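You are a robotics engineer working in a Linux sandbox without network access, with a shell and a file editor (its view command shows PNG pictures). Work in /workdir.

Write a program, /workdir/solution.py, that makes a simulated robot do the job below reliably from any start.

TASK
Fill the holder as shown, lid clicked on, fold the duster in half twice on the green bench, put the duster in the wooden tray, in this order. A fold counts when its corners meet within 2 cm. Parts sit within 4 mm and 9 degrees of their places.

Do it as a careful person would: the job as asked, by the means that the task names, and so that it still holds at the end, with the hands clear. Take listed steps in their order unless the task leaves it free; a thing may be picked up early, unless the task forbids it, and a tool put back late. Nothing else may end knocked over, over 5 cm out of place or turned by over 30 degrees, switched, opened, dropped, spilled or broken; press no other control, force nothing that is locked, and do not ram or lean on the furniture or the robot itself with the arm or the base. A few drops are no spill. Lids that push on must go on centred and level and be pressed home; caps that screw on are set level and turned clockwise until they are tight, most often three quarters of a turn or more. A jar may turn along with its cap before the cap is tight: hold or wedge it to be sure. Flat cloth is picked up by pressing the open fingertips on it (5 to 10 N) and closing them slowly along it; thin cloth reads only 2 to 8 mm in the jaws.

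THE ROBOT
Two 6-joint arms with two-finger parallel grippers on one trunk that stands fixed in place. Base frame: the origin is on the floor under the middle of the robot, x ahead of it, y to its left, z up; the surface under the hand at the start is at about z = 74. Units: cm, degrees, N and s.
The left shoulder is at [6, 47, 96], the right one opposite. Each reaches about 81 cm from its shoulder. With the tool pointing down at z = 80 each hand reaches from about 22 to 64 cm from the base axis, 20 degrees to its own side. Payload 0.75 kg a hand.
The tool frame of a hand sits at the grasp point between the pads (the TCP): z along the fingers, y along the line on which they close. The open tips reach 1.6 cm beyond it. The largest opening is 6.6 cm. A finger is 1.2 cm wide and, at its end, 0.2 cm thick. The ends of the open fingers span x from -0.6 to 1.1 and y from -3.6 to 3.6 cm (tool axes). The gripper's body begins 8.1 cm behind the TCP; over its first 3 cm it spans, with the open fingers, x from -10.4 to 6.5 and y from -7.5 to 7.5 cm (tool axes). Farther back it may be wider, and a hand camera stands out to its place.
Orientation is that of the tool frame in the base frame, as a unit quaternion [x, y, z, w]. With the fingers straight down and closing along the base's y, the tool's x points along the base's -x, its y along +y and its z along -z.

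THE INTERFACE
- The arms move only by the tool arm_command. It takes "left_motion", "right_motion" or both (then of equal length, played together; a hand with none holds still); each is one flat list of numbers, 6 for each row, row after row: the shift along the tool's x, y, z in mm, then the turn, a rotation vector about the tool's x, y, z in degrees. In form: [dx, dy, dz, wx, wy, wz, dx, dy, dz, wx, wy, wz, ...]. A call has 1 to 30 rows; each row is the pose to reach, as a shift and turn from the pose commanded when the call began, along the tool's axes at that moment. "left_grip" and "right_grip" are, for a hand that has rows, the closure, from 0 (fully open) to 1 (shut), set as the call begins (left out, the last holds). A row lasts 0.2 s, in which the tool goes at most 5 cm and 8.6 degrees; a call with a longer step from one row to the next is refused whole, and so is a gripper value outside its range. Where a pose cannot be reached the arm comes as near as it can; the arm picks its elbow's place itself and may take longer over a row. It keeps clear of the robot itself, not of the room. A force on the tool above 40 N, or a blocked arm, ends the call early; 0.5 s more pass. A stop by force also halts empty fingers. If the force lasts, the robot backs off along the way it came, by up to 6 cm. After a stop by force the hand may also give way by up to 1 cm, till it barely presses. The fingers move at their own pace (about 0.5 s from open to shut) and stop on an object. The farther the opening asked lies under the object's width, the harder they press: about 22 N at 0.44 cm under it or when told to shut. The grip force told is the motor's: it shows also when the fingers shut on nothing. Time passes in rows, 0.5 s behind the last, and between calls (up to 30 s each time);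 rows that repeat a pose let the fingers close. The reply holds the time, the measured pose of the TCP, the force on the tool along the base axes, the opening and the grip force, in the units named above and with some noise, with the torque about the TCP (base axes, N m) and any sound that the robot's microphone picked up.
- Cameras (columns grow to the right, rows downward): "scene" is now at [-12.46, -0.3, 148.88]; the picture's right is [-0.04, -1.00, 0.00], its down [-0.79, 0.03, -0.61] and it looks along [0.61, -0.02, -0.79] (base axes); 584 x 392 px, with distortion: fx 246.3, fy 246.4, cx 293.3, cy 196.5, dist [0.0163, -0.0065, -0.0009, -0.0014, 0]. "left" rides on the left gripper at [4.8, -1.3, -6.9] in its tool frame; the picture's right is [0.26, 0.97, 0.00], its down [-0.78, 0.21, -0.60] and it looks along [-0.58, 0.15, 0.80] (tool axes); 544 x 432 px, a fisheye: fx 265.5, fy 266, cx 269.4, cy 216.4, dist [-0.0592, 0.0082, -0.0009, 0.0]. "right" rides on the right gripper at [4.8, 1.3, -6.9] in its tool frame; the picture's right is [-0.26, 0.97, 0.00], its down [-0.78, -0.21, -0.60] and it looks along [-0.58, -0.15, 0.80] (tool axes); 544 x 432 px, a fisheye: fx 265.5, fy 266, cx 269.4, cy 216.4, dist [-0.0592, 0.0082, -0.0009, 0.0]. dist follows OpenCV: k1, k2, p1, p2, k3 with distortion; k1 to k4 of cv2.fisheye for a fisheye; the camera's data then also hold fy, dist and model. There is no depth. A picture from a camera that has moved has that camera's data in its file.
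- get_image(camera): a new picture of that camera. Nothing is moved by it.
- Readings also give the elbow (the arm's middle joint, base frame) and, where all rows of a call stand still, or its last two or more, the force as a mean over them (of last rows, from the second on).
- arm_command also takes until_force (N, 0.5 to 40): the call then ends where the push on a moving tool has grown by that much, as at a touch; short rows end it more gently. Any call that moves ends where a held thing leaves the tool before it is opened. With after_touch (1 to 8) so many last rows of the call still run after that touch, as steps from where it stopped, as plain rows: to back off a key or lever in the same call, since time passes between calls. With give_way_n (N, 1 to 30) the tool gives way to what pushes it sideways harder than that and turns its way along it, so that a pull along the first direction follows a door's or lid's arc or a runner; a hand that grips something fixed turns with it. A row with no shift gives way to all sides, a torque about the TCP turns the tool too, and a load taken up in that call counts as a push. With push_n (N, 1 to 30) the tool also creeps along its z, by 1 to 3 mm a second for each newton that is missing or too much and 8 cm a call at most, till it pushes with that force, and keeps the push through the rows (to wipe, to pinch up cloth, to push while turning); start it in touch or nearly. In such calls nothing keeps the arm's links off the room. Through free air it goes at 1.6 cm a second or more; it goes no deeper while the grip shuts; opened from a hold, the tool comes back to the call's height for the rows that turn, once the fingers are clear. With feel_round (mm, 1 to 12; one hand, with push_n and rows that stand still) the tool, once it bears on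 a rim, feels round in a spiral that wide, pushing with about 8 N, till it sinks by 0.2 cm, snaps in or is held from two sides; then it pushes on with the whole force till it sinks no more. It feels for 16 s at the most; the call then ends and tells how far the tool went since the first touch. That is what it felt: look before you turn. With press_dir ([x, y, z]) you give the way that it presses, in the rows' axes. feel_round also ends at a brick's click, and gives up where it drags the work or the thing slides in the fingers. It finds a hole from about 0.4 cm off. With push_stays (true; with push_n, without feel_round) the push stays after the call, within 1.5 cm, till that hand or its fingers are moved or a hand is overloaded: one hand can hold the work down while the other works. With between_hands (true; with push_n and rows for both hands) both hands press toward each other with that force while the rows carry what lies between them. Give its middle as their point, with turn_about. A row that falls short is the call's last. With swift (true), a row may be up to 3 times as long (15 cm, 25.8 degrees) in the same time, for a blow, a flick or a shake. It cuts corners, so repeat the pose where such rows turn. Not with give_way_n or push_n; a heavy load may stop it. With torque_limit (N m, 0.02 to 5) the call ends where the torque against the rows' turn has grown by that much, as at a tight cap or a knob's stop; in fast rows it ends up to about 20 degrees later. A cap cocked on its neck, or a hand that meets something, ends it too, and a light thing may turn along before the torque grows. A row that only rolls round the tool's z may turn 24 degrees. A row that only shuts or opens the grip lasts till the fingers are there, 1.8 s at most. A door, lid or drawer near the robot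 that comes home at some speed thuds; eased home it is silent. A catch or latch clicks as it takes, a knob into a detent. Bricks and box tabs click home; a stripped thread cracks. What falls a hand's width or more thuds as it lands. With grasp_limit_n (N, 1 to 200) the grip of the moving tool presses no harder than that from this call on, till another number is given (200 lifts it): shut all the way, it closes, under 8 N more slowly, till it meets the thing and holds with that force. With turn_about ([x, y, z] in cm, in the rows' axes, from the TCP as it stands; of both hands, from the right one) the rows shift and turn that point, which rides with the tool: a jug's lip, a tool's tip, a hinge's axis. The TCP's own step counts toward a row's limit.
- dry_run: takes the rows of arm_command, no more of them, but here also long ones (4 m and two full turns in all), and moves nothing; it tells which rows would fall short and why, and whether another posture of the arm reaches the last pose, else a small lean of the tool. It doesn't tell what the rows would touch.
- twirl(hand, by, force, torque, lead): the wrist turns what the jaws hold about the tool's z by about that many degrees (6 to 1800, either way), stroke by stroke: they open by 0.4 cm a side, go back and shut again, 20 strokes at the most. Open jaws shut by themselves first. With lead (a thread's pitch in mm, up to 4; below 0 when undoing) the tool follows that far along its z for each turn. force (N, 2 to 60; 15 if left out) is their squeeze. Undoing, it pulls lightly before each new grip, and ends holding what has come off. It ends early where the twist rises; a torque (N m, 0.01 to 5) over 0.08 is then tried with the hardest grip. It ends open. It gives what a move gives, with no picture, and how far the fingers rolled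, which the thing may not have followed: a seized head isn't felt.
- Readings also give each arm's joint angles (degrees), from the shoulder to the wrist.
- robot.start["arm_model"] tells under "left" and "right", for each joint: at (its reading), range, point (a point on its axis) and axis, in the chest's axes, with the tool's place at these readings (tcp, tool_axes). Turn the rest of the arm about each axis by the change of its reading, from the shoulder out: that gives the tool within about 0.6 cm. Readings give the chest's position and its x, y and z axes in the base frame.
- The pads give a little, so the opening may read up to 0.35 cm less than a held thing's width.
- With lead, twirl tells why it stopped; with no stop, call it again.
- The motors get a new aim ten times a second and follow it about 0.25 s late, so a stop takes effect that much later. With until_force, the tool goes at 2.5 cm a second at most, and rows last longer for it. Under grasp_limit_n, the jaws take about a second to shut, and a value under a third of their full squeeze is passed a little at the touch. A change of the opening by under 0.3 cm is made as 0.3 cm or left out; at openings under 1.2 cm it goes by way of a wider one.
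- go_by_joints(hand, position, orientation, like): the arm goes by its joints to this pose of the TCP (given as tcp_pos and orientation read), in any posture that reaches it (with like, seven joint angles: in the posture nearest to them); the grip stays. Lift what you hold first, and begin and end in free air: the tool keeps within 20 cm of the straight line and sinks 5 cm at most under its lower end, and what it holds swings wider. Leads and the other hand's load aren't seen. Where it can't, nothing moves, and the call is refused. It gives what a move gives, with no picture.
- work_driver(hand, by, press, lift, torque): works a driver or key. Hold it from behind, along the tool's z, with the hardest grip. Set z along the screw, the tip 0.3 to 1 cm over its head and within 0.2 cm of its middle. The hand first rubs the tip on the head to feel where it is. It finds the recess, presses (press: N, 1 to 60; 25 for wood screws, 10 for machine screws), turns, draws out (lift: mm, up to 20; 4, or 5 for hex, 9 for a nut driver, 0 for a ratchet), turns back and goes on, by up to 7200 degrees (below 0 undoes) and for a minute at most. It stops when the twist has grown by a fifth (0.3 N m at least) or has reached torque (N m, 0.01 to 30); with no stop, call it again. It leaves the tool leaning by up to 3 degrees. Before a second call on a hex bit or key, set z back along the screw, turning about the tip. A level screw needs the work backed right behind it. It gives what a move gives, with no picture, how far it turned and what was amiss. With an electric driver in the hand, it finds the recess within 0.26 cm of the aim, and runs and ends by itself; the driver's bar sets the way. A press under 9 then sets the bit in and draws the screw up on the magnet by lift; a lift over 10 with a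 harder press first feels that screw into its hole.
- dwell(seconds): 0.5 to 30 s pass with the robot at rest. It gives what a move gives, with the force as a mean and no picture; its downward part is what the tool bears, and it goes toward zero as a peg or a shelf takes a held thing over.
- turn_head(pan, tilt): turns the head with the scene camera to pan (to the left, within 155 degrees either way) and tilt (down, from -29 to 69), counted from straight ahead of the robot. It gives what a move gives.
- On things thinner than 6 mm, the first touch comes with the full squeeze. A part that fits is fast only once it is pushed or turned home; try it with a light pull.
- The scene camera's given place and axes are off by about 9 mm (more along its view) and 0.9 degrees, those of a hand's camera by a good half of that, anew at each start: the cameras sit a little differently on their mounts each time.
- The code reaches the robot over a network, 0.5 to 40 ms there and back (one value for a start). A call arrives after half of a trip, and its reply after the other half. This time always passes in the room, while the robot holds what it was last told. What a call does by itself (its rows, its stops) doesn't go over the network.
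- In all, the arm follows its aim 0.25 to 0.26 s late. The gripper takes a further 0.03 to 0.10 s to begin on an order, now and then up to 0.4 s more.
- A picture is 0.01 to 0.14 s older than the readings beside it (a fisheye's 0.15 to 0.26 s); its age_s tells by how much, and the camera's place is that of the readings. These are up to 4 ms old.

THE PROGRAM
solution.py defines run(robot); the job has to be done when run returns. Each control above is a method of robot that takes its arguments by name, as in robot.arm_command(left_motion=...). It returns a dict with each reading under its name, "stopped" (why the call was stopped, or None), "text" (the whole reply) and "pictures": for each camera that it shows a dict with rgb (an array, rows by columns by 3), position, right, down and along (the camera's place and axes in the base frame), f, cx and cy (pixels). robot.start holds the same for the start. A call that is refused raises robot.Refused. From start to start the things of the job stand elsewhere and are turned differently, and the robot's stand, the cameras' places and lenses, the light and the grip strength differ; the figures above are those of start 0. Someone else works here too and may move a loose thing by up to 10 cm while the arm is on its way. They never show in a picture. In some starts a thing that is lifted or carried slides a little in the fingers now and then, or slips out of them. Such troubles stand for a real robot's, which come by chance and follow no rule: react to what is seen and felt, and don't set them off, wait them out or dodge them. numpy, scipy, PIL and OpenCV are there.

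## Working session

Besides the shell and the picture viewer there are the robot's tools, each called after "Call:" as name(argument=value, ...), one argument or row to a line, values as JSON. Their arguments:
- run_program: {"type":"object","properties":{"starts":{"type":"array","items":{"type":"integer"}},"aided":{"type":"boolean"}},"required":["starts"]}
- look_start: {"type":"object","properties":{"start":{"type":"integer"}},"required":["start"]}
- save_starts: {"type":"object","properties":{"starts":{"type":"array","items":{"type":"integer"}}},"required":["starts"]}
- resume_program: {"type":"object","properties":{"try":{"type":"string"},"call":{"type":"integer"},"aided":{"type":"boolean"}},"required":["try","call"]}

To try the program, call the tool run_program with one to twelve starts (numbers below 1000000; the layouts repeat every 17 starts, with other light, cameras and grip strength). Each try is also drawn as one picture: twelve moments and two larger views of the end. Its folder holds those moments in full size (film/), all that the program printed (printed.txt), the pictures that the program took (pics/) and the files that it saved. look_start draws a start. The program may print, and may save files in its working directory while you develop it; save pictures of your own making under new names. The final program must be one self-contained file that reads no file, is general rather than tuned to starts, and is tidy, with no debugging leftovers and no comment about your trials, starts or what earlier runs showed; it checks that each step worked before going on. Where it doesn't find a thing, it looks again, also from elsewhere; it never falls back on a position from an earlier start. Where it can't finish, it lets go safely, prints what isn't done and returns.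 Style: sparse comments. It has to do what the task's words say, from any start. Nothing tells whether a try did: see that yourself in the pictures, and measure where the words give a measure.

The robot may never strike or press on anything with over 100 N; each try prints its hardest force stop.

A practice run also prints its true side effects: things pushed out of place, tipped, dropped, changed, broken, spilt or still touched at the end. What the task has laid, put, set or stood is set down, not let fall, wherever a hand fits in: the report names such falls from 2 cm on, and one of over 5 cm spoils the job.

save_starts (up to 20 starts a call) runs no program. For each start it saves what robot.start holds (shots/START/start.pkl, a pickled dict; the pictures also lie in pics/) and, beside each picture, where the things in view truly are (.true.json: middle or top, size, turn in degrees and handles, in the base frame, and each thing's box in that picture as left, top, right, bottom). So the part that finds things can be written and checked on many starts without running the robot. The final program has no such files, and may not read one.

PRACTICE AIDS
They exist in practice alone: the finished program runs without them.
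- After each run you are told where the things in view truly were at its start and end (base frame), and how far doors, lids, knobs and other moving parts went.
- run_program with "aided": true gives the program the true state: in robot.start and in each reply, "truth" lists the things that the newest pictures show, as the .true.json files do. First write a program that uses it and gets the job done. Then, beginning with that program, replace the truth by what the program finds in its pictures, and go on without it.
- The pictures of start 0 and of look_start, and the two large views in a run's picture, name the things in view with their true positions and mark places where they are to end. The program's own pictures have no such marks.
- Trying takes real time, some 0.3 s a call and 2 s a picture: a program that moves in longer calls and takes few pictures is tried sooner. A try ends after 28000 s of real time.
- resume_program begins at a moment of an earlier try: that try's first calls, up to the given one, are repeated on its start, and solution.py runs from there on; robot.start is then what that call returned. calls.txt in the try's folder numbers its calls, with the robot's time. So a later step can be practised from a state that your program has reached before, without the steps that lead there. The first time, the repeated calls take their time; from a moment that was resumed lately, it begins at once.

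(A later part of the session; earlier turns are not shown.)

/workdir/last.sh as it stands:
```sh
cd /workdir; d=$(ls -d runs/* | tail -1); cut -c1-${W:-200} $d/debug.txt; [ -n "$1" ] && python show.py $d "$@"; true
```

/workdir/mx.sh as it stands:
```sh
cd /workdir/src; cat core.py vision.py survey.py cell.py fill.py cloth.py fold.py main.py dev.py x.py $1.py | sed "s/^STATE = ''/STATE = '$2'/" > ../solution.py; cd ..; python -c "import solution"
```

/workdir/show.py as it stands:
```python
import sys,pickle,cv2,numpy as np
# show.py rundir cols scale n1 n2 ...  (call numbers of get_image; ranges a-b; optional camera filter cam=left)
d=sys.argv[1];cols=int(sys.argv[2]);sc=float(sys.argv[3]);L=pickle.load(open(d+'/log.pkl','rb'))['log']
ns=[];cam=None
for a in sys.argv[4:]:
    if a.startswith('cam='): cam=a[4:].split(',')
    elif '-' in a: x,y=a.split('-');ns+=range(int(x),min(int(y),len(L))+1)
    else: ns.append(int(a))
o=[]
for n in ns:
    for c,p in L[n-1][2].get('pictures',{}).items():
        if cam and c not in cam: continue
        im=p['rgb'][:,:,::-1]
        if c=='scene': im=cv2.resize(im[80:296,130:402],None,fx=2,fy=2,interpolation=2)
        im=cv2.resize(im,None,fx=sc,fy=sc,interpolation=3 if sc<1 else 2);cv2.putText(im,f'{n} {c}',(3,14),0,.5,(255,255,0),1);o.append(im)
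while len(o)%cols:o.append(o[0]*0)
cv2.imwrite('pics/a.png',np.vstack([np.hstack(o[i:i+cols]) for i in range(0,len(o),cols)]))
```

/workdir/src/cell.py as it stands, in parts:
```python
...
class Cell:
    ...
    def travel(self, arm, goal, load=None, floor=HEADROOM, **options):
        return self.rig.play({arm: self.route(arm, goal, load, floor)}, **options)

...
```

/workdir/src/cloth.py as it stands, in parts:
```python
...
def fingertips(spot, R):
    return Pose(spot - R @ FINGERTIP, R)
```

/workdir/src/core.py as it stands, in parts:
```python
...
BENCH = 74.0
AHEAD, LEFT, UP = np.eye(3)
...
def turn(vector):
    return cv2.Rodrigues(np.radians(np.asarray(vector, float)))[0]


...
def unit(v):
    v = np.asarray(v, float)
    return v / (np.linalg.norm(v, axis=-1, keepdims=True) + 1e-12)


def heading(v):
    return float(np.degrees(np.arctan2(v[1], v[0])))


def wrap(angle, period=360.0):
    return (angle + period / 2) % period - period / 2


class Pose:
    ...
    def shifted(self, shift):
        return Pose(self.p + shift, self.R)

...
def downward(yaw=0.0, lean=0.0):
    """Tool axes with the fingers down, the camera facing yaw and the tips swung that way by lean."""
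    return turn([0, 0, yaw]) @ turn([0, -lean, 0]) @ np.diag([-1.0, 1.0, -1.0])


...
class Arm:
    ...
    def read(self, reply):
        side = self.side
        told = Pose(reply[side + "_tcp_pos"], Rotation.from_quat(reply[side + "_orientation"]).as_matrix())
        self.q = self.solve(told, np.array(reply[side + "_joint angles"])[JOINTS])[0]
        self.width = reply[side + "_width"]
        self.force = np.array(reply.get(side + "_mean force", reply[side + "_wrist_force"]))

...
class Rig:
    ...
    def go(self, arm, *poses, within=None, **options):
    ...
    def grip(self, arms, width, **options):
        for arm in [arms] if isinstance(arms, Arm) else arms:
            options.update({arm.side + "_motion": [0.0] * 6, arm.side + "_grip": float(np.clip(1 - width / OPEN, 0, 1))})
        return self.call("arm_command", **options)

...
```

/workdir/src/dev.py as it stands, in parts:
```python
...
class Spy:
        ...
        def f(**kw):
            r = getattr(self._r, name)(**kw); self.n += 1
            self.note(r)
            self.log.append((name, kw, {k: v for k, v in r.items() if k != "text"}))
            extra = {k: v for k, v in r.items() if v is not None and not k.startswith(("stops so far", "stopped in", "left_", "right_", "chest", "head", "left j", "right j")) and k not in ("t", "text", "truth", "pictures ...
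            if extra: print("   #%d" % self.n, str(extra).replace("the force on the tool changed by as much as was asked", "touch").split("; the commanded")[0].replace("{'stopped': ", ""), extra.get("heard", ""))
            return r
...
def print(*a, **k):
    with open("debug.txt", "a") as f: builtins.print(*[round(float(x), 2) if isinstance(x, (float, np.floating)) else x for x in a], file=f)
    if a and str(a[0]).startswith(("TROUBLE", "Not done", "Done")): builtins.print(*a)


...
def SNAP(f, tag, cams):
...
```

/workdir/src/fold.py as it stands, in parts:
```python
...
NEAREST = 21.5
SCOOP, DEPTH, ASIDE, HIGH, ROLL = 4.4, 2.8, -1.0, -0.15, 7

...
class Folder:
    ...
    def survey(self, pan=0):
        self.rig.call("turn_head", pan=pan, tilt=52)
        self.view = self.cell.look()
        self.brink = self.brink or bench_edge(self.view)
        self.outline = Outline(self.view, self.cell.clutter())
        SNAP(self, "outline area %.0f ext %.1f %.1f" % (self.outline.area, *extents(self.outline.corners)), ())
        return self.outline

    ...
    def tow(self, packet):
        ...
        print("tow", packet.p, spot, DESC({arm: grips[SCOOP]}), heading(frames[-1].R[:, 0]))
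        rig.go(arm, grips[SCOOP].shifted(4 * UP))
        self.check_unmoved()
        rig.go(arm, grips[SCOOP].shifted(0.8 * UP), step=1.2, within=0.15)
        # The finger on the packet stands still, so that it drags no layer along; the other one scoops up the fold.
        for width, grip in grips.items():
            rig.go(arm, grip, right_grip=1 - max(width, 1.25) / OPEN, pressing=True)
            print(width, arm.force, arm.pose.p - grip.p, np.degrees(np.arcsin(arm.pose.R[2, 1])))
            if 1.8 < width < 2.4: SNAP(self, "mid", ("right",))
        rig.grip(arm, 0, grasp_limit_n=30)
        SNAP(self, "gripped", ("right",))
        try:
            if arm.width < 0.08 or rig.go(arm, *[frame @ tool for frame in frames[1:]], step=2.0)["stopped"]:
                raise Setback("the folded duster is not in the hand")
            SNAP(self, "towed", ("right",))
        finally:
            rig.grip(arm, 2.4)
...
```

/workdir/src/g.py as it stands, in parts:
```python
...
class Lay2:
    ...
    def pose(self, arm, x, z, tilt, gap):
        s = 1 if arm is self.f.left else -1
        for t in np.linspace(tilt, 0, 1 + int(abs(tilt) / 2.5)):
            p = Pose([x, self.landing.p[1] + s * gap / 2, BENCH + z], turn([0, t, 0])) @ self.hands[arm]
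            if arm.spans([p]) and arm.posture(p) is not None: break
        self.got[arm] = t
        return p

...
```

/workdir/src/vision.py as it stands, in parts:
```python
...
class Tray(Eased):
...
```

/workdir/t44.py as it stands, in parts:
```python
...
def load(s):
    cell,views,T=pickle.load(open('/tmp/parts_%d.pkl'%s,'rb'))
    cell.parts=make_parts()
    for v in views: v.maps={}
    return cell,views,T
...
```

View /workdir/pics/a.png

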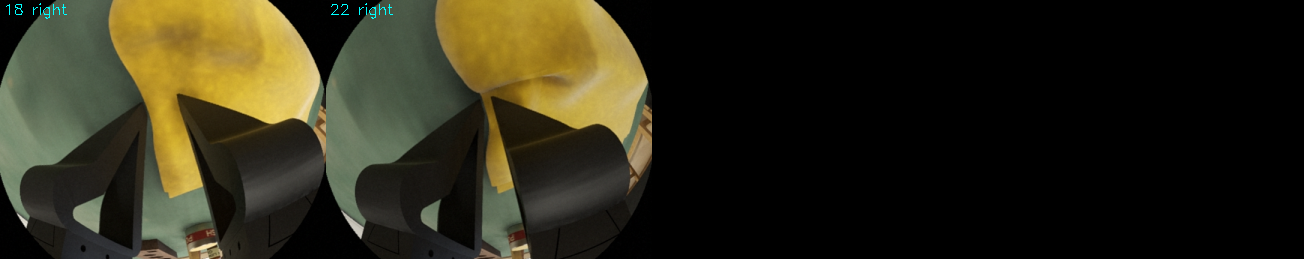

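```bash
cd /workdir && for d in $(grep -l "clear h" runs/*/debug.txt); do echo "== $d"; grep -E " (start|clear|shut|open|laid|released) h " $d | cut -c1-130; done | head -50; for d in $(grep -l " tow \[" runs/0[56]*/debug.txt); do echo "== $d"; grep -E "before|shut|clear|end|spot" $d | cut -c1-150; done | head -50
```

```text
== runs/038_start14/debug.txt
18 start h 2 along [0.4  0.4  1.46] left [-0.01 -0.01 -1.05] max 1.8 top 78.6 w 0.34
33 clear h -75 along [0.39 0.31 1.93] left [-0.1  -0.39 -0.92] max 2.2 top 78.5 w 3.27
== runs/039_start14/debug.txt
21 shut h 1 along [0.5  0.41 0.27] left [ 0.09  0.29 -1.11] max 1.4 top 77.3 w 0.0
23 start h 1 along [0.5  0.41 0.27] left [ 0.09  0.29 -1.11] max 1.4 top 77.3 w 0.0
38 clear h -57 along [0.5  0.47 1.01] left [ 0.04  0.17 -1.01] max 1.5 top 77.2 w 3.31
== runs/040_start14/debug.txt
25 shut h 0 along [0.5 0.3 0.8] left [-0.   0.2 -0.8] max 1.2 top 77.3 w 0.0
27 start h -0 along [0.5 0.3 0.8] left [ 0.1  0.2 -0.8] max 1.2 top 77.3 w 0.0
42 clear h -42 along [0.5  0.36 1.31] left [ 0.05  0.19 -0.7 ] max 1.5 top 77.2 w 3.31
== runs/041_start14/debug.txt
25 shut h 4 along [0.4  0.21 2.35] left [-0.03  0.09 -0.77] max 2.5 top 78.3 w 0.34
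27 start h 3 along [0.4  0.2  2.57] left [ 0.08  0.09 -0.63] max 2.7 top 78.4 w 0.3
42 clear h -72 along [0.28 0.19 3.64] left [-0.09 -0.69 -0.78] max 3.7 top 77.7 w 3.29
== runs/042_start14/debug.txt
5 start h 3 along [0.5  0.41 0.25] left [ 0.08  0.28 -1.11] max 1.4 top 76.9 w 0.17
22 clear h 6 along [0.27 0.06 0.36] left [-0.33 -0.41 -1.34] max 1.4 top 77.1 w 3.29
== runs/043_start14/debug.txt
6 open h 1 along [0.4  0.3  0.18] left [ 0.09  0.19 -1.1 ] max 1.3 top 77.2 w 4.54
17 shut h 3 along [0.5  0.41 0.42] left [-0.03  0.08 -1.33] max 1.4 top 76.8 w 0.17
19 start h 3 along [0.5  0.4  0.43] left [-0.03  0.08 -1.32] max 1.4 top 76.9 w 0.17
36 clear h 10 along [0.34 0.22 0.69] left [-0.37 -0.45 -1.24] max 1.5 top 77.1 w 3.29
== runs/058_start38/debug.txt
packet [36.85 -5.62 74.  ] seen [ 43.12 -13.12  74.  ] spot [43.88 -7.62 74.  ]
4 before yaw 1 x [ 0.8  0.5 -0.2] y [1.4 1.4 1.1] z [0.  0.3 0.1] all 1.6 w 3.3 5.97 top 3.6
9 shut yaw 2 x [ 0.8  0.6 -0.3] y [1.4 1.5 1.1] z [0.  0.3 0.1] all 1.6 w 3.3 0.16 top 3.5
20 end yaw -2 x [1.1 1.5 0.1] y [1.7 1.5 1.1] z [-0.1  0.2  0.1] all 2.1 w 3.3 2.36 top 2.8
== runs/059_start38/debug.txt
packet [36.85 -5.62 74.  ] seen [ 43.12 -13.12  74.  ] spot [42.9  -7.62 74.  ]
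4 before yaw 1 x [ 0.8  0.5 -0.2] y [1.4 1.4 1.1] z [0.  0.3 0.1] all 1.6 w 3.3 6.57 top 3.6
11 shut yaw 2 x [ 0.7  0.4 -0.3] y [1.6 1.2 1.1] z [-0.1  0.2  0.1] all 1.7 w 3.3 0.72 top 4.3
22 end yaw 10 x [ 0.1  0.6 -0.2] y [1.6 0.9 0.7] z [-0.1  0.2  0.1] all 1.6 w 3.3 2.36 top 3.2
```

```bash
cd /workdir && sed -n '/def exp/,$p' src/e16.py | cut -c1-220; sed -n '/def stow/,$p' src/fold_049.py | cut -c1-200; for d in runs/04[4-9]_* runs/05[0-7]_*; do if grep -q -i "towed\|stow\|gripped" $d/debug.txt; then echo "== $d"; grep -i -B2 -A3 "gripped" $d/debug.txt | cut -c1-150 | head -7; fi; done | head -60
```

```text
def exp(lab, L, R, rig):
    f = Folder(lab.cell); f.side = 34.3; cell = lab.cell
    cr = crease_between(L.pose(FINGERTIP), R.pose(FINGERTIP))
    packet = cr @ Pose([-7.1, 0, 0]); g = R.pose
    rig.grip(L, 3.3); rig.go(L, L.pose.shifted(8 * UP), L.pose.shifted(10 * UP + 7 * LEFT)); cell.park(L)
    GAPS(f, 'held', ('right',))
    rig.grip(R, 4.5); GAPS(f, 'open', ('right',)); rig.go(R, g.shifted(7 * UP)); rig.call('dwell', seconds=1); GAPS(f, 'off', ('right', 'scene'))
    tool = fingertips(g(FINGERTIP) * (1, 1, 0) + (BENCH + 0.4) * UP, g.R)
    rig.go(R, tool, step=1, within=0.15); print(R.pose.p - tool.p, R.force); GAPS(f, 'down', ('right',))
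    rig.grip(R, 0, grasp_limit_n=30); GAPS(f, 'shut', ('right',))
    tow2(f, cell, R, rig, packet)


def GAPS(f, tag, cams=('scene',)):
    spy = f.cell.robot
    for c in cams: spy.get_image(camera=c)
    d = spy.truth['duster']; C = np.array(d['own_corners']); h = heading(C.mean(0) - d['centre']) - 135
    loc = (C - C[0]) @ turn([0, 0, h]); D = np.linalg.norm(C[:, None] - C, axis=2)
    print(spy.n, tag, 'h %.0f' % h, 'along', loc[[3, 2, 1], 0], 'left', loc[[3, 2, 1], 1], 'max %.1f' % D.max(), 'top', d['top_z'], 'w', f.right.width)


def tow_test(f, cell, R, rig, h0, high=7):
    g = R.pose; tip = g(FINGERTIP)
    hand = turn([0, 0, -h0]) @ g.R
    T = cell.tray.pose; yaw = heading(T.R[:, 0]); yaw += 90 * round((-90 - yaw) / 90); land = standing(*T.p[:2], yaw)
    def at(p, h, z): return fingertips(np.array([p[0], p[1], BENCH + z]), turn([0, 0, h]) @ hand)
    LEN = 14.0
    axle = tip - LEN * turn([0, 0, h0]) @ AHEAD
    state = dict(axle=axle * (1, 1, 0), p=tip * (1, 1, 0), z=1.0)
    def tow(tag, goal, z):
        goal = goal * (1, 1, 0); n = int(np.ceil(np.linalg.norm(goal - state['p']) / 0.5)); poses = []
        for i in range(n):
            p = state['p'] + (goal - state['p']) * (i + 1) / n
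            state['axle'] = p - LEN * unit(p - state['axle'])
            if i % 3 == (n - 1) % 3: poses.append(at(p, heading(p - state['axle']), state['z'] + (z - state['z']) * (i + 1) / n))
        state.update(p=goal, z=z)
        r = rig.go(R, *poses, step=3); GAPS(f, tag + ' %.0f' % heading(goal - state['axle']), ('scene',))
    rig.go(R, at(tip, h0, 1.0)); GAPS(f, 'start')
    tow('a', tip + (0, -6, 0), 1.2)
    tow('b', land((-19, 0, 0)), 1.5)
    tow('c', land((-12, 0, 0)), high)
    tow('d', land((-4, 0, 0)), high)
    tow('e', land((3, 0, 0)), 5)
    tow('f', land((7.3, 0, 0)), 1.5)
    rig.grip(R, 3.3); rig.go(R, R.pose.shifted(10 * UP)); GAPS(f, 'clear', ('right',)); print(cell.robot.truth['duster']['centre'], cell.tray.pose.p)


def tow2(f, cell, R, rig, packet, high=7.0, handle=8.0):
    tip = R.pose(FINGERTIP) * (1, 1, 0) + BENCH * UP
    d = np.linalg.norm(tip - packet.p); way = unit(tip - packet.p); back = 47 / d
    start = standing(*(packet.p - back * way)[:2], heading(way))
    hand = start.inverse() @ fingertips(tip, R.pose.R)
    rel = packet.inverse() @ start
    T = cell.tray.pose
    goal = min((T @ Pose([0, 0, 0], turn([0, 0, k])) @ rel for k in range(0, 360, 90)), key=lambda g: abs(wrap(heading(g.R[:, 0]) - heading(g.p - start.p))))
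    P = np.array([start.p, start.p + handle * start.R[:, 0], goal.p - handle * goal.R[:, 0], goal.p])
    t = np.linspace(0, 1, 61)[:, None]
    pts = (1 - t) ** 3 * P[0] + 3 * t * (1 - t) ** 2 * P[1] + 3 * t * t * (1 - t) * P[2] + t ** 3 * P[3]
    tan = (1 - t) ** 2 * (P[1] - P[0]) + 2 * t * (1 - t) * (P[2] - P[1]) + t * t * (P[3] - P[2])
    poses = [standing(*p[:2], heading(v)) @ hand for p, v in zip(pts, tan)]
    tips = np.array([p(FINGERTIP) for p in poses])
    outside = cell.tray.depth_outside(T.inverse()(tips + UP) * (1, 1, 0) + 1.5 * UP)
    togo = np.linalg.norm(pts - pts[-1], axis=1)
    z = np.minimum(np.interp(np.minimum.accumulate(outside), [1, 8], [high, 1.2]), np.interp(togo, [0, 7], [1.5, high]))
    poses = [p.shifted(h * UP) for p, h in zip(poses, z)]
    print('goal', heading(goal.R[:, 0]), 'z', z[::6])
    rig.go(R, poses[0]); GAPS(f, 'start')
    for i in range(0, 60, 10):
        rig.go(R, *poses[i + 2:i + 11:2]); GAPS(f, 'tow %s %.0f' % (tips[i + 10][:2], heading(tan[i + 10]) - heading(rel.R[:, 0])), ('scene', 'right') if i in (20, 40) else ('scene',))
    rig.grip(R, 3.3); rig.go(R, R.pose.shifted(10 * UP)); GAPS(f, 'clear', ('right',)); print(cell.robot.truth['duster']['centre'], cell.tray.pose.p)
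    cell.park(R); rig.call('turn_head', pan=-15, tilt=50); cell.look()


    def stow(self):
        cell, rig, arm = self.cell, self.rig, self.right
        corners = self.survey()
        sides = corners[[3, 2]] - corners[[0, 1]]
        yaw = heading(sides.sum(0) + np.cross(corners[0] + corners[3] - corners[1] - corners[2], UP))
        packet = standing(*corners.mean(0)[:2], heading(self.packet.R[:, 0]) + wrap(yaw - heading(self.packet.R[:, 0]), 90))
        way = packet.R @ (1, self.horn, 0)
        corner = corners[np.argmax(corners @ way)]
        offset = np.array([0.5, -2.0 * self.horn, 0])
        plan = self.plan_tow(packet, packet.inverse()(corner) + offset)
        if not plan:
            raise Trouble("the folded duster lies where the hand can't draw it into the tray")
        rig.grip(arm, PINCH)
        cell.travel(arm, packet @ plan[1] @ LOOKOUT, floor=82)
        seen = Outline(cell.look(arm), cell.clutter(), BENCH + 1.0).corner(corner, way)
        print("corner", corner, seen, DESC({arm: packet @ plan[1]}))
        if seen is None:
            raise Setback("the duster's corner is not to be seen")
        tool = fingertips(seen + packet.R @ offset + 0.4 * UP, packet.R @ plan[1].R)
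        rig.go(arm, tool.shifted(4 * UP), tool, step=1.2, within=0.15)
        rig.grip(arm, 0, grasp_limit_n=30)
        SNAP(self, "horn", ("right",))
        frames, tool = self.plan_tow(packet, packet.inverse()(seen) + offset) or plan
        reply = rig.go(arm, *[frame @ tool for frame in frames[1:]], step=2.0)
        SNAP(self, "towed", ())
        rig.grip(arm, 2.4)
        rig.go(arm, arm.pose.shifted(10 * UP))
        cell.look(arm)
        cell.park(arm)
        rig.call("turn_head", pan=-25, tilt=48)
        corners = self.survey()
        print("in tray", cell.tray.pose.inverse()(corners)[:, :2].round(1).tolist())
== runs/049_start0
== runs/049_start11
== runs/049_start14
== runs/049_start4
== runs/054_start12
== runs/055_start36
== runs/055_start37
== runs/055_start38
== runs/055_start42
```

```bash
cd /workdir && for d in runs/049_start{0,11,14,4} runs/054_start12 runs/055_start{36,37,38,42}; do echo "== $d"; grep -E -A12 "state f2" $d/debug.txt | grep -v "^   #" | cut -c1-190 | grep -E "outline|horn|towed|corner"; done | head -50
```

```text
== runs/049_start0
== runs/049_start11
== runs/049_start14
== runs/049_start4
== runs/054_start12
== runs/055_start36
== runs/055_start37
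== runs/055_start38
== runs/055_start42
```

```bash
cd /workdir && for d in runs/049_start{0,11,14,4} runs/054_start12 runs/055_start{36,37,38,42}; do echo "== $d"; grep -B4 -A3 "towed" $d/debug.txt | grep -v "^   #" | cut -c1-170 | grep -E "outline|horn|towed"; done | head -50
```

```text
== runs/049_start0
106 outline [[29.2, 1.5], [32.5, -18.2], [48.0, -13.8], [46.2, 2.2]] area 349 ext 16.6 18.1
116 horn [[30.0,1.2],[32.8,2.8],[32.4,-17.4],[36.5,-11.1,74.0]] top 80.2 w 3.28 0.18 pairs 7.5 all 20.2
119 towed [[40.9,-22.9,74.6],[43.4,-23.6,75.7],[28.8,-40.4,79.4],[30.2,-37.2,77.8]] top 79.4 w 3.28 0.18 pairs 3.8 all 22.6
125 outline [[41.0, -23.0], [32.0, -44.5], [50.5, -45.5], [56.0, -32.2]] area 378 ext 18.1 18.8
== runs/049_start11
106 outline [[29.0, 1.5], [30.2, -14.5], [46.0, -14.0], [46.8, 2.2]] area 321 ext 16.8 16.2
116 horn [[31.5,4.1],[29.3,1.1,74.2],[29.5,1.7],[29.7,2.0]] top 76.0 w 3.29 0.0 pairs 2.8 all 3.7
119 towed [[31.5,4.1],[29.3,1.1,74.2],[29.5,1.7],[29.7,2.0]] top 76.0 w 3.29 0.0 pairs 2.8 all 3.7
125 outline [[31.2, 4.0], [30.0, -14.2], [46.2, -13.8], [46.8, 2.5]] area 319 ext 15.9 17.3
== runs/049_start14
101 outline [[29.2, 1.5], [30.5, -15.0], [46.5, -13.5], [47.0, 2.2]] area 325 ext 16.9 16.2
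109 horn [[31.6,4.4],[29.3,1.6,74.2],[29.4,2.2],[30.1,2.5]] top 76.1 w 3.31 0.47 pairs 2.4 all 3.6
112 towed [[54.7,-28.4,76.5],[52.7,-27.1,75.0],[53.2,-27.3,74.9],[53.8,-27.5,74.9]] top 77.3 w 3.31 0.17 pairs 2.0 all 2.8
118 outline [[37.0, -29.8], [38.2, -45.5], [55.0, -45.5], [56.0, -29.5]] area 316 ext 17.9 15.9
== runs/049_start4
106 outline [[32.8, 6.2], [26.2, -18.5], [46.2, -14.5], [47.0, 1.5]] area 412 ext 17.7 20.8
116 horn [[33.5,5.9],[30.1,-1.1],[25.0,-18.1],[35.2,-8.8,74.0]] top 77.0 w 3.27 0.19 pairs 13.8 all 25.5
119 towed [[47.6,-26.7,76.6],[44.8,-34.0,74.9],[40.8,-50.7,78.9],[38.1,-50.0,77.2]] top 79.3 w 3.27 0.19 pairs 8.0 all 25.2
125 outline [[48.2, -27.8], [40.2, -51.5], [56.8, -54.2], [63.5, -31.5]] area 449 ext 16.2 24.4
== runs/054_start12
98 outline [[27.2, 2.0], [27.8, -14.0], [46.2, -14.0], [45.2, 2.8]] area 327 ext 18.3 16.4
108 horn [[30.0,2.4],[28.1,1.4,74.2],[27.9,2.0],[29.3,1.1]] top 76.7 w 3.29 0.32 pairs 1.5 all 2.1
111 towed [[43.2,-36.1,74.6],[41.5,-36.9,74.8],[41.2,-36.3,74.6],[42.3,-37.3,74.6]] top 77.5 w 3.29 0.3 pairs 1.5 all 2.0
117 outline [[42.8, -36.5], [40.8, -53.0], [56.8, -54.5], [59.8, -39.2]] area 302 ext 16.6 16.1
== runs/055_start36
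322 outline [[30.5, 2.0], [31.8, -14.8], [49.2, -13.5], [48.0, 2.5]] area 318 ext 17.5 16.4
332 horn [[30.9,2.0],[30.2,0.4,74.3],[30.8,2.3,74.3],[31.3,1.9,74.2]] top 76.9 w 3.29 0.16 pairs 1.8 all 2.0
335 towed [[35.5,-38.3,74.6],[35.4,-40.8,74.9],[35.4,-39.2,74.7],[35.8,-39.0,74.7]] top 76.8 w 3.29 0.16 pairs 1.6 all 2.5
341 outline [[35.8, -39.0], [39.5, -56.8], [55.8, -53.5], [52.8, -37.5]] area 324 ext 16.8 17.2
== runs/055_start37
281 outline [[27.5, 3.0], [26.2, -13.2], [45.2, -14.5], [45.5, 2.2]] area 331 ext 18.5 16.5
289 horn [[29.5,1.4],[28.0,0.4,74.3],[27.9,0.5,74.2],[28.9,-0.4]] top 77.4 w 3.32 0.24 pairs 1.8 all 1.9
292 towed [[36.6,-33.6,74.6],[36.3,-34.6,74.8],[36.2,-34.9,74.8],[36.7,-35.5,74.7]] top 78.2 w 3.32 0.24 pairs 1.1 all 1.9
298 outline [[36.8, -34.0], [44.5, -50.2], [57.0, -44.2], [52.2, -28.2]] area 300 ext 15.2 17.3
== runs/055_start38
289 outline [[28.2, 2.8], [28.2, -13.8], [46.2, -13.8], [46.0, 2.5]] area 324 ext 17.9 16.4
295 horn [[29.2,2.5],[29.1,2.3,74.4],[28.3,2.0,74.3],[28.5,0.9,74.2]] top 76.6 w 3.3 0.16 pairs 1.1 all 1.7
298 towed [[45.4,-28.8,74.6],[45.4,-30.5,74.9],[44.4,-30.7,74.7],[44.4,-30.7,74.6]] top 77.0 w 3.3 0.16 pairs 1.7 all 2.1
304 outline [[47.0, -28.8], [45.8, -47.5], [59.5, -47.5], [62.2, -32.0]] area 293 ext 14.7 17.3
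== runs/055_start42
287 outline [[28.0, 2.2], [28.5, -14.8], [46.0, -13.8], [45.2, 2.8]] area 317 ext 17.4 16.8
294 horn [[27.9,1.4],[27.6,-0.3,74.4],[28.2,1.9,74.2],[28.5,1.6]] top 76.7 w 3.33 0.23 pairs 1.8 all 2.3
297 towed [[42.4,-42.3,74.6],[44.0,-45.3,74.9],[43.2,-43.6,74.8],[43.0,-42.6,74.7]] top 77.3 w 3.33 0.18 pairs 1.9 all 3.4
303 outline [[44.0, -41.5], [55.2, -58.0], [65.8, -51.8], [58.0, -34.2]] area 331 ext 14.0 19.6
```

```bash
cd /workdir && sed -i 's/= 4.4, 2.8, -1.0, -0.15, 7/= 4.4, 3.0, -1.0, -0.7, 7/; s/if 1.8 < width < 2.4: SNAP/if 1.2 < width < 2.8: SNAP/' src/fold.py && sh mx.sh x1
```

```text
(no output)
```

Call:
resume_program(
  try="068_start14",
  call=102,
  aided=true,
)

```text
start 14: the program ran to its end; ended at 267 s after 31 calls; force stops 0; side effects: none; picture: runs/071_start14/film.png
truly, at the start (base frame, cm): polish tin middle [42.9, 17.9, 76.1], turned -173.0 degrees; lemon oil bottle middle [39.8, 43.7, 78.7], turned 147.0 degrees; round wax brush middle [44.9, 34.7, 79.6], turned -68.0 degrees; pale filler stick middle [45.1, 24.0, 77.1], turned -115.0 degrees; dark filler stick middle [28.2, 32.2, 77.1], turned -125.0 degrees; red lid middle [37.4, 34.0, 74.6], turned -174.0 degrees; duster middle [47.0, -3.1, 74.0], its own corners [[29.7, 14.9, 74.1], [29.4, -19.5, 74.1], [63.5, -20.3, 74.1], [63.8, 14.0, 74.1]], 100% lying open; green bench top [65.0, -3.0, 74.0], turned -90.0 degrees; wooden tray top [44.2, -36.3, 74.5], turned -78.0 degrees
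truly, at the end (base frame, cm): polish tin middle [42.9, 17.9, 76.1], turned -173.0 degrees; lemon oil bottle middle [39.8, 43.7, 78.7], turned 147.0 degrees; round wax brush middle [44.9, 34.7, 79.6], turned -68.0 degrees; pale filler stick middle [45.1, 24.0, 77.1], turned -115.0 degrees; dark filler stick middle [28.2, 32.2, 77.1], turned -125.0 degrees; red lid middle [37.4, 34.0, 74.6], turned -174.0 degrees; duster middle [45.6, -32.8, 75.4], its own corners [[53.2, -24.3, 74.6], [52.0, -26.4, 74.9], [52.0, -23.8, 74.7], [52.5, -23.9, 74.7]], 25% lying open; green bench top [65.0, -3.0, 74.0], turned -90.0 degrees; wooden tray top [44.2, -36.3, 74.5], turned -78.0 degrees; wooden tray middle [44.2, -36.3, 75.5], turned -78.0 degrees
```

```bash
cd /workdir && sh last.sh 3 0.6 6-40 cam=right
```

```text
2 outline area 321 ext 17.5 16.7 c3 28.5 2.7 x 0.3 0 -0.3 y 1.1 0.1 0.1 ALL 1.2
tow [36.88 -5.94 74.  ] [ 5.25 -1.    0.  ] [(90, 0)] -79.06
4.4 [-4.  -4.6 11.9] [-0.   -0.02  0.72] 7.37
3.8 [-2.2 -2.7  6.8] [ 0.46 -0.05  0.73] 6.42
3.2 [1.3 0.4 4.9] [ 0.83 -0.03  0.73] 6.1
2.6 [3.9 1.5 5.2] [ 0.99 -0.05  0.73] 5.86
13 mid c3 28.5 2.6 x 0.3 0.2 -0.2 y 1.2 0.2 0.1 ALL 1.2
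2.0 [3.3 1.6 6.2] [ 0.9  -0.09  0.71] 6.03
15 mid c3 28.5 2.6 x 0.3 0.4 -0.1 y 1.2 0.1 0.1 ALL 1.2
   #16 'stopped in row 3 (right hand): the held thing left the tool 
1.4 [-2.6 -2.1  2. ] [ 0.9  -0.06  0.95] 6.34
17 mid c3 28.1 2.1 x 0.3 2.2 0 y 1.3 -0.6 -0.6 ALL 2.7
0.8 [ 1.3 -1.5  7.7] [1.09 0.01 0.9 ] 5.69
20 gripped c3 28.0 2.1 x 0.3 2.3 0 y 1.3 -0.7 -0.6 ALL 2.8 w 3.33 1.01
23 towed c3 52.5 -23.9 x 0.5 2.4 -0.2 y 0.7 -0.7 -0.6 ALL 2.6
30 outline area 263 ext 16.3 14.3 c3 52.5 -23.9 x 0.5 2.4 -0.1 y 0.7 -0.7 -0.5 ALL 2.6
```

View /workdir/pics/a.png

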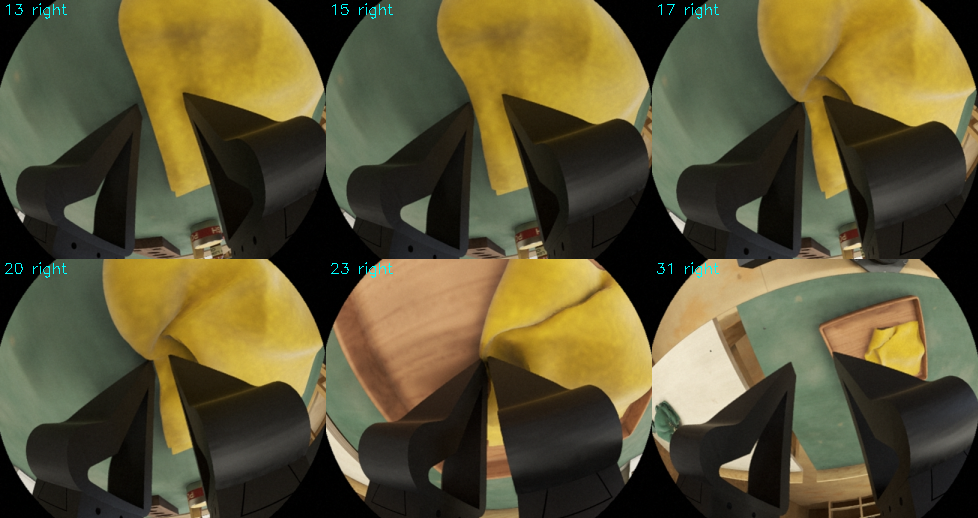

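```bash
cd /workdir && cat > t51.py <<'E'
import sys,pickle,cv2,numpy as np,re
run=sys.argv[1]; o=[]
for s in sys.argv[2:]:
    d=f'runs/{run}_start{s}'; L=pickle.load(open(d+'/log.pkl','rb'))['log']
    txt=open(d+'/debug.txt').read()
    n=int(re.findall(r'state f2.pkl (\d+)',txt)[0])
    m=[k for k in range(n,len(L)) if 'right' in L[k-1][2].get('pictures',{})][0]
    t=[t for t in L[m-1][2]['truth'] if t['name']=='duster'][0]
    print(s,m,t['top_z'])
    im=L[m-1][2]['pictures']['right']['rgb'][:260,180:500,::-1].copy(); im=cv2.resize(im,None,fx=1.35,fy=1.35,interpolation=2); cv2.putText(im,f'{s}: {m}',(3,14),0,.5,(255,255,0),1); o.append(im)
while len(o)%3:o.append(o[0]*0)
cv2.imwrite('pics/a.png',np.vstack([np.hstack(o[i:i+3]) for i in range(0,len(o),3)]))
E
python t51.py 068 4 8 9 14 2 3
```

```text
4 103 77.7
8 105 77.7
9 100 76.9
14 105 76.5
2 130 76.7
3 104 76.6
```

View /workdir/pics/a.png

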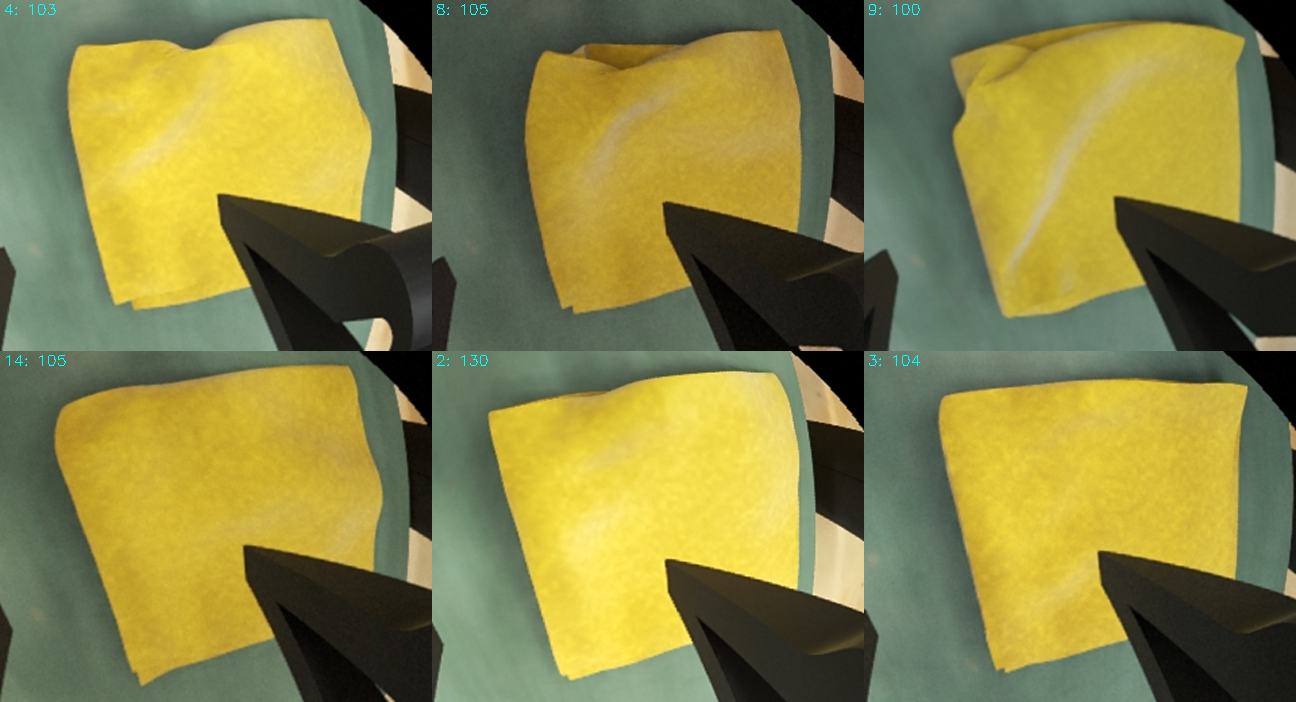

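```bash
cd /workdir && cat > src/x2.py <<'E'

def truth(f):
    d = f.cell.robot.truth['duster']; return np.array(d['own_corners']), np.array(d['centre'])

def stroke(f, floor, high, first, last, bend=0, wide=2.0):
    cell, rig, arm = f.cell, f.rig, f.right
    C, mid = truth(f); way = unit((C.mean(0) - mid) * (1, 1, 0)); corner = C[1] * (1, 1, 0) + floor * UP
    start = corner - first * way; way = turn([0, 0, bend]) @ way
    R = downward(wrap(heading(way), 180), 0)
    at = lambda s, z: fingertips(start + s * way + z * UP, R)
    rig.grip(arm, wide)
    cell.travel(arm, at(0, 4), floor=82)
    rig.go(arm, at(0, high), step=1.0, within=0.12)
    SNAP(f, 'down %s %s' % (arm.force, arm.pose.p - at(0, high).p), ('right',))
    for s in np.arange(1.5, first - last + 0.1, 1.5):
        rig.go(arm, at(s, high), step=0.5)
        SNAP(f, 's %s %s' % (arm.force[2].round(1), (arm.pose.p - at(s, high).p)[2].round(2)), ('right',))
    rig.go(arm, arm.pose.shifted(9 * UP))
    SNAP(f, 'up', ('right',))

def exp(f):
    f.survey(-25)
    stroke(f, BENCH + Tray.floor, 0.3, 10, 4)
E
grep -n "floor" src/vision.py | head -3; sh mx.sh x2 p9
```

```text
321:    half, height, floor = (12.5, 12.5), 3.0, 0.5
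```

Call:
resume_program(
  try="068_start9",
  call=116,
  aided=true,
)

```text
start 9: the program ran to its end; ended at 281 s after 18 calls; force stops 0; side effects: none; picture: runs/072_start9/film.png
truly, at the start (base frame, cm): polish tin middle [40.1, 29.4, 76.1], turned 36.0 degrees; lemon oil bottle middle [41.5, 17.8, 78.7], turned 180.0 degrees; round wax brush middle [41.0, 39.8, 79.6], turned -85.0 degrees; pale filler stick middle [32.5, 30.5, 77.1], turned -55.0 degrees; dark filler stick middle [47.7, 43.1, 77.1], turned 42.0 degrees; red lid middle [41.7, 47.8, 74.6], turned 80.0 degrees; duster middle [44.3, -3.4, 74.0], its own corners [[25.5, 13.2, 74.1], [28.0, -21.1, 74.1], [62.2, -19.3, 74.1], [59.7, 15.0, 74.1]], 100% lying open; green bench top [65.0, -3.0, 74.0], turned -90.0 degrees; wooden tray top [55.9, -44.2, 74.5], turned -75.0 degrees
truly, at the end (base frame, cm): polish tin middle [40.1, 29.4, 76.1], turned 36.0 degrees; lemon oil bottle middle [41.5, 17.8, 78.7], turned 180.0 degrees; round wax brush middle [41.0, 39.8, 79.6], turned -85.0 degrees; pale filler stick middle [32.5, 30.5, 77.1], turned -55.0 degrees; dark filler stick middle [47.7, 43.1, 77.1], turned 42.0 degrees; red lid middle [41.7, 47.8, 74.6], turned 80.0 degrees; duster middle [56.8, -43.6, 75.0], its own corners [[64.0, -32.5, 74.6], [63.1, -37.1, 74.9], [62.3, -33.8, 74.8], [62.4, -33.2, 74.7]], 27% lying open; green bench top [65.0, -3.0, 74.0], turned -90.0 degrees; wooden tray top [55.9, -44.2, 74.5], turned -75.0 degrees; wooden tray middle [55.9, -44.2, 75.5], turned -75.0 degrees
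```

```bash
cd /workdir && sh last.sh 3 0.6 3-40 cam=right
```

```text
2 outline area 317 ext 16.2 17.0 c3 62.4 -33.2 x -0.4 4.0 0.6 y 1.7 -0.1 -0.2 ALL 4.7
8 down [-0.7 -0.1 -0.2] [-0.03  0.03 -0.02] c3 62.4 -33.2 x -0.4 4.0 0.6 y 1.7 -0.1 -0.2 ALL 4.7
10 s 0.0 0.27 c3 62.4 -33.2 x -0.4 4.0 0.6 y 1.7 -0.1 -0.2 ALL 4.7
12 s 0.3 0.08 c3 62.4 -33.2 x -0.4 4.0 0.6 y 1.7 -0.1 -0.2 ALL 4.7
14 s 0.8 0.05 c3 62.4 -33.2 x -0.4 4.0 0.6 y 1.7 -0.1 -0.2 ALL 4.7
16 s -0.6 0.04 c3 62.4 -33.2 x -0.4 4.0 0.6 y 1.7 -0.1 -0.2 ALL 4.7
18 up c3 62.4 -33.2 x -0.4 4.0 0.6 y 1.7 -0.1 -0.2 ALL 4.7
```

View /workdir/pics/a.png

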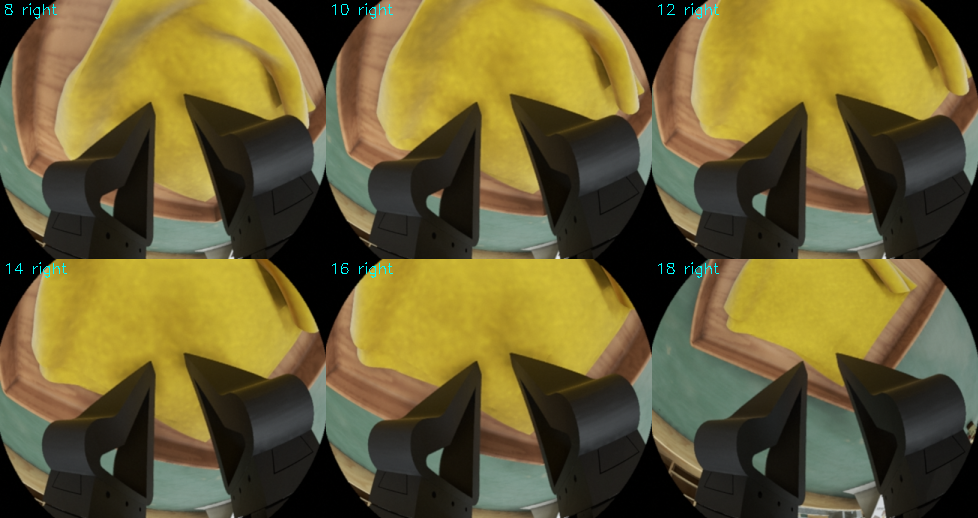

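```bash
cd /workdir && python - <<'E'
s=open('/workdir/src/x2.py').read()
s=s.replace("rig.go(arm, at(0, high), step=1.0, within=0.12)","rig.go(arm, at(0, 1.0), step=1.0, within=0.12); rig.go(arm, at(0, high), step=0.3, pressing=True)").replace("step=0.5)","step=0.5, pressing=True)")
s=s.replace("    stroke(f, BENCH + Tray.floor, 0.3, 10, 4)","    for h in (0.1, -0.15, -0.4): stroke(f, BENCH + Tray.floor, h, 8, 5)")
s=s.replace("""'s %s %s' % (arm.force[2].round(1), (arm.pose.p - at(s, high).p)[2].round(2)), ('right',))""","""'s %s %s' % (arm.force[2].round(1), (arm.pose.p - at(s, high).p).round(2)), ())""")
open('/workdir/src/x2.py','w').write(s)
E
sh mx.sh x2 p9
```

```text
(no output)
```

Call:
resume_program(
  try="068_start9",
  call=116,
  aided=true,
)

```text
start 9: the program ran to its end; ended at 317 s after 47 calls; force stops 0; side effects: none; picture: runs/073_start9/film.png
truly, at the start (base frame, cm): polish tin middle [40.1, 29.4, 76.1], turned 36.0 degrees; lemon oil bottle middle [41.5, 17.8, 78.7], turned 180.0 degrees; round wax brush middle [41.0, 39.8, 79.6], turned -85.0 degrees; pale filler stick middle [32.5, 30.5, 77.1], turned -55.0 degrees; dark filler stick middle [47.7, 43.1, 77.1], turned 42.0 degrees; red lid middle [41.7, 47.8, 74.6], turned 80.0 degrees; duster middle [44.3, -3.4, 74.0], its own corners [[25.5, 13.2, 74.1], [28.0, -21.1, 74.1], [62.2, -19.3, 74.1], [59.7, 15.0, 74.1]], 100% lying open; green bench top [65.0, -3.0, 74.0], turned -90.0 degrees; wooden tray top [55.9, -44.2, 74.5], turned -75.0 degrees
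truly, at the end (base frame, cm): polish tin middle [40.1, 29.4, 76.1], turned 36.0 degrees; lemon oil bottle middle [41.5, 17.8, 78.7], turned 180.0 degrees; round wax brush middle [41.0, 39.8, 79.6], turned -85.0 degrees; pale filler stick middle [32.5, 30.5, 77.1], turned -55.0 degrees; dark filler stick middle [47.7, 43.1, 77.1], turned 42.0 degrees; red lid middle [41.7, 47.8, 74.6], turned 80.0 degrees; duster middle [58.8, -41.4, 75.0], its own corners [[64.6, -30.7, 74.6], [65.5, -34.3, 74.9], [63.9, -31.5, 74.8], [64.0, -30.8, 74.7]], 26% lying open; green bench top [65.0, -3.0, 74.0], turned -90.0 degrees; wooden tray top [55.9, -44.2, 74.5], turned -75.0 degrees; wooden tray middle [55.9, -44.2, 75.5], turned -75.0 degrees
```

```bash
cd /workdir && sh last.sh 3 0.6 3-60 cam=right
```

```text
2 outline area 317 ext 16.1 17.0 c3 62.4 -33.2 x -0.4 4.0 0.6 y 1.7 -0.1 -0.2 ALL 4.7
11 down [-1.5 -0.6  0.9] [-0.02  0.    0.35] c3 62.4 -33.2 x -0.4 4.0 0.6 y 1.7 -0.1 -0.2 ALL 4.7
13 s 1.0 [0.11 0.07 0.28] c3 62.4 -33.2 x -0.4 4.0 0.6 y 1.7 -0.1 -0.2 ALL 4.7
15 s 0.9 [0.03 0.09 0.2 ] c3 62.4 -33.2 x -0.4 3.9 0.6 y 1.7 0 -0.2 ALL 4.6
17 up c3 62.4 -33.2 x -0.4 3.9 0.6 y 1.7 0 -0.2 ALL 4.6
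26 down [-1.2  0.4 -0.7] [0.06 0.06 0.32] c3 62.4 -33.2 x -0.4 3.9 0.6 y 1.7 0 -0.2 ALL 4.6
28 s 0.0 [-0.02 -0.26  0.31] c3 62.4 -33.0 x -0.4 3.8 0.5 y 1.6 0.2 -0.3 ALL 4.4
30 s 0.4 [ 0.03 -0.19  0.33] c3 62.7 -32.6 x -0.5 3.7 0.5 y 1.6 0.2 -0.3 ALL 4.4
32 up c3 62.7 -32.6 x -0.5 3.8 0.5 y 1.6 0.3 -0.3 ALL 4.4
41 down [-3.2 -0.2  4.2] [0.19 0.09 0.51] c3 62.7 -32.5 x -0.4 3.8 0.7 y 1.6 0.3 -0.2 ALL 4.4
43 s 2.5 [ 0.37 -0.46  0.52] c3 63.6 -31.8 x -0.2 3.8 0.7 y 1.3 0.3 -0.3 ALL 4.1
45 s 1.1 [ 0.38 -0.51  0.56] c3 64.1 -30.8 x 0 3.8 0.7 y 0.5 0.6 -0.3 ALL 3.8
47 up c3 64.0 -30.8 x 0.1 3.8 0.7 y 0.6 0.6 -0.3 ALL 3.8
```

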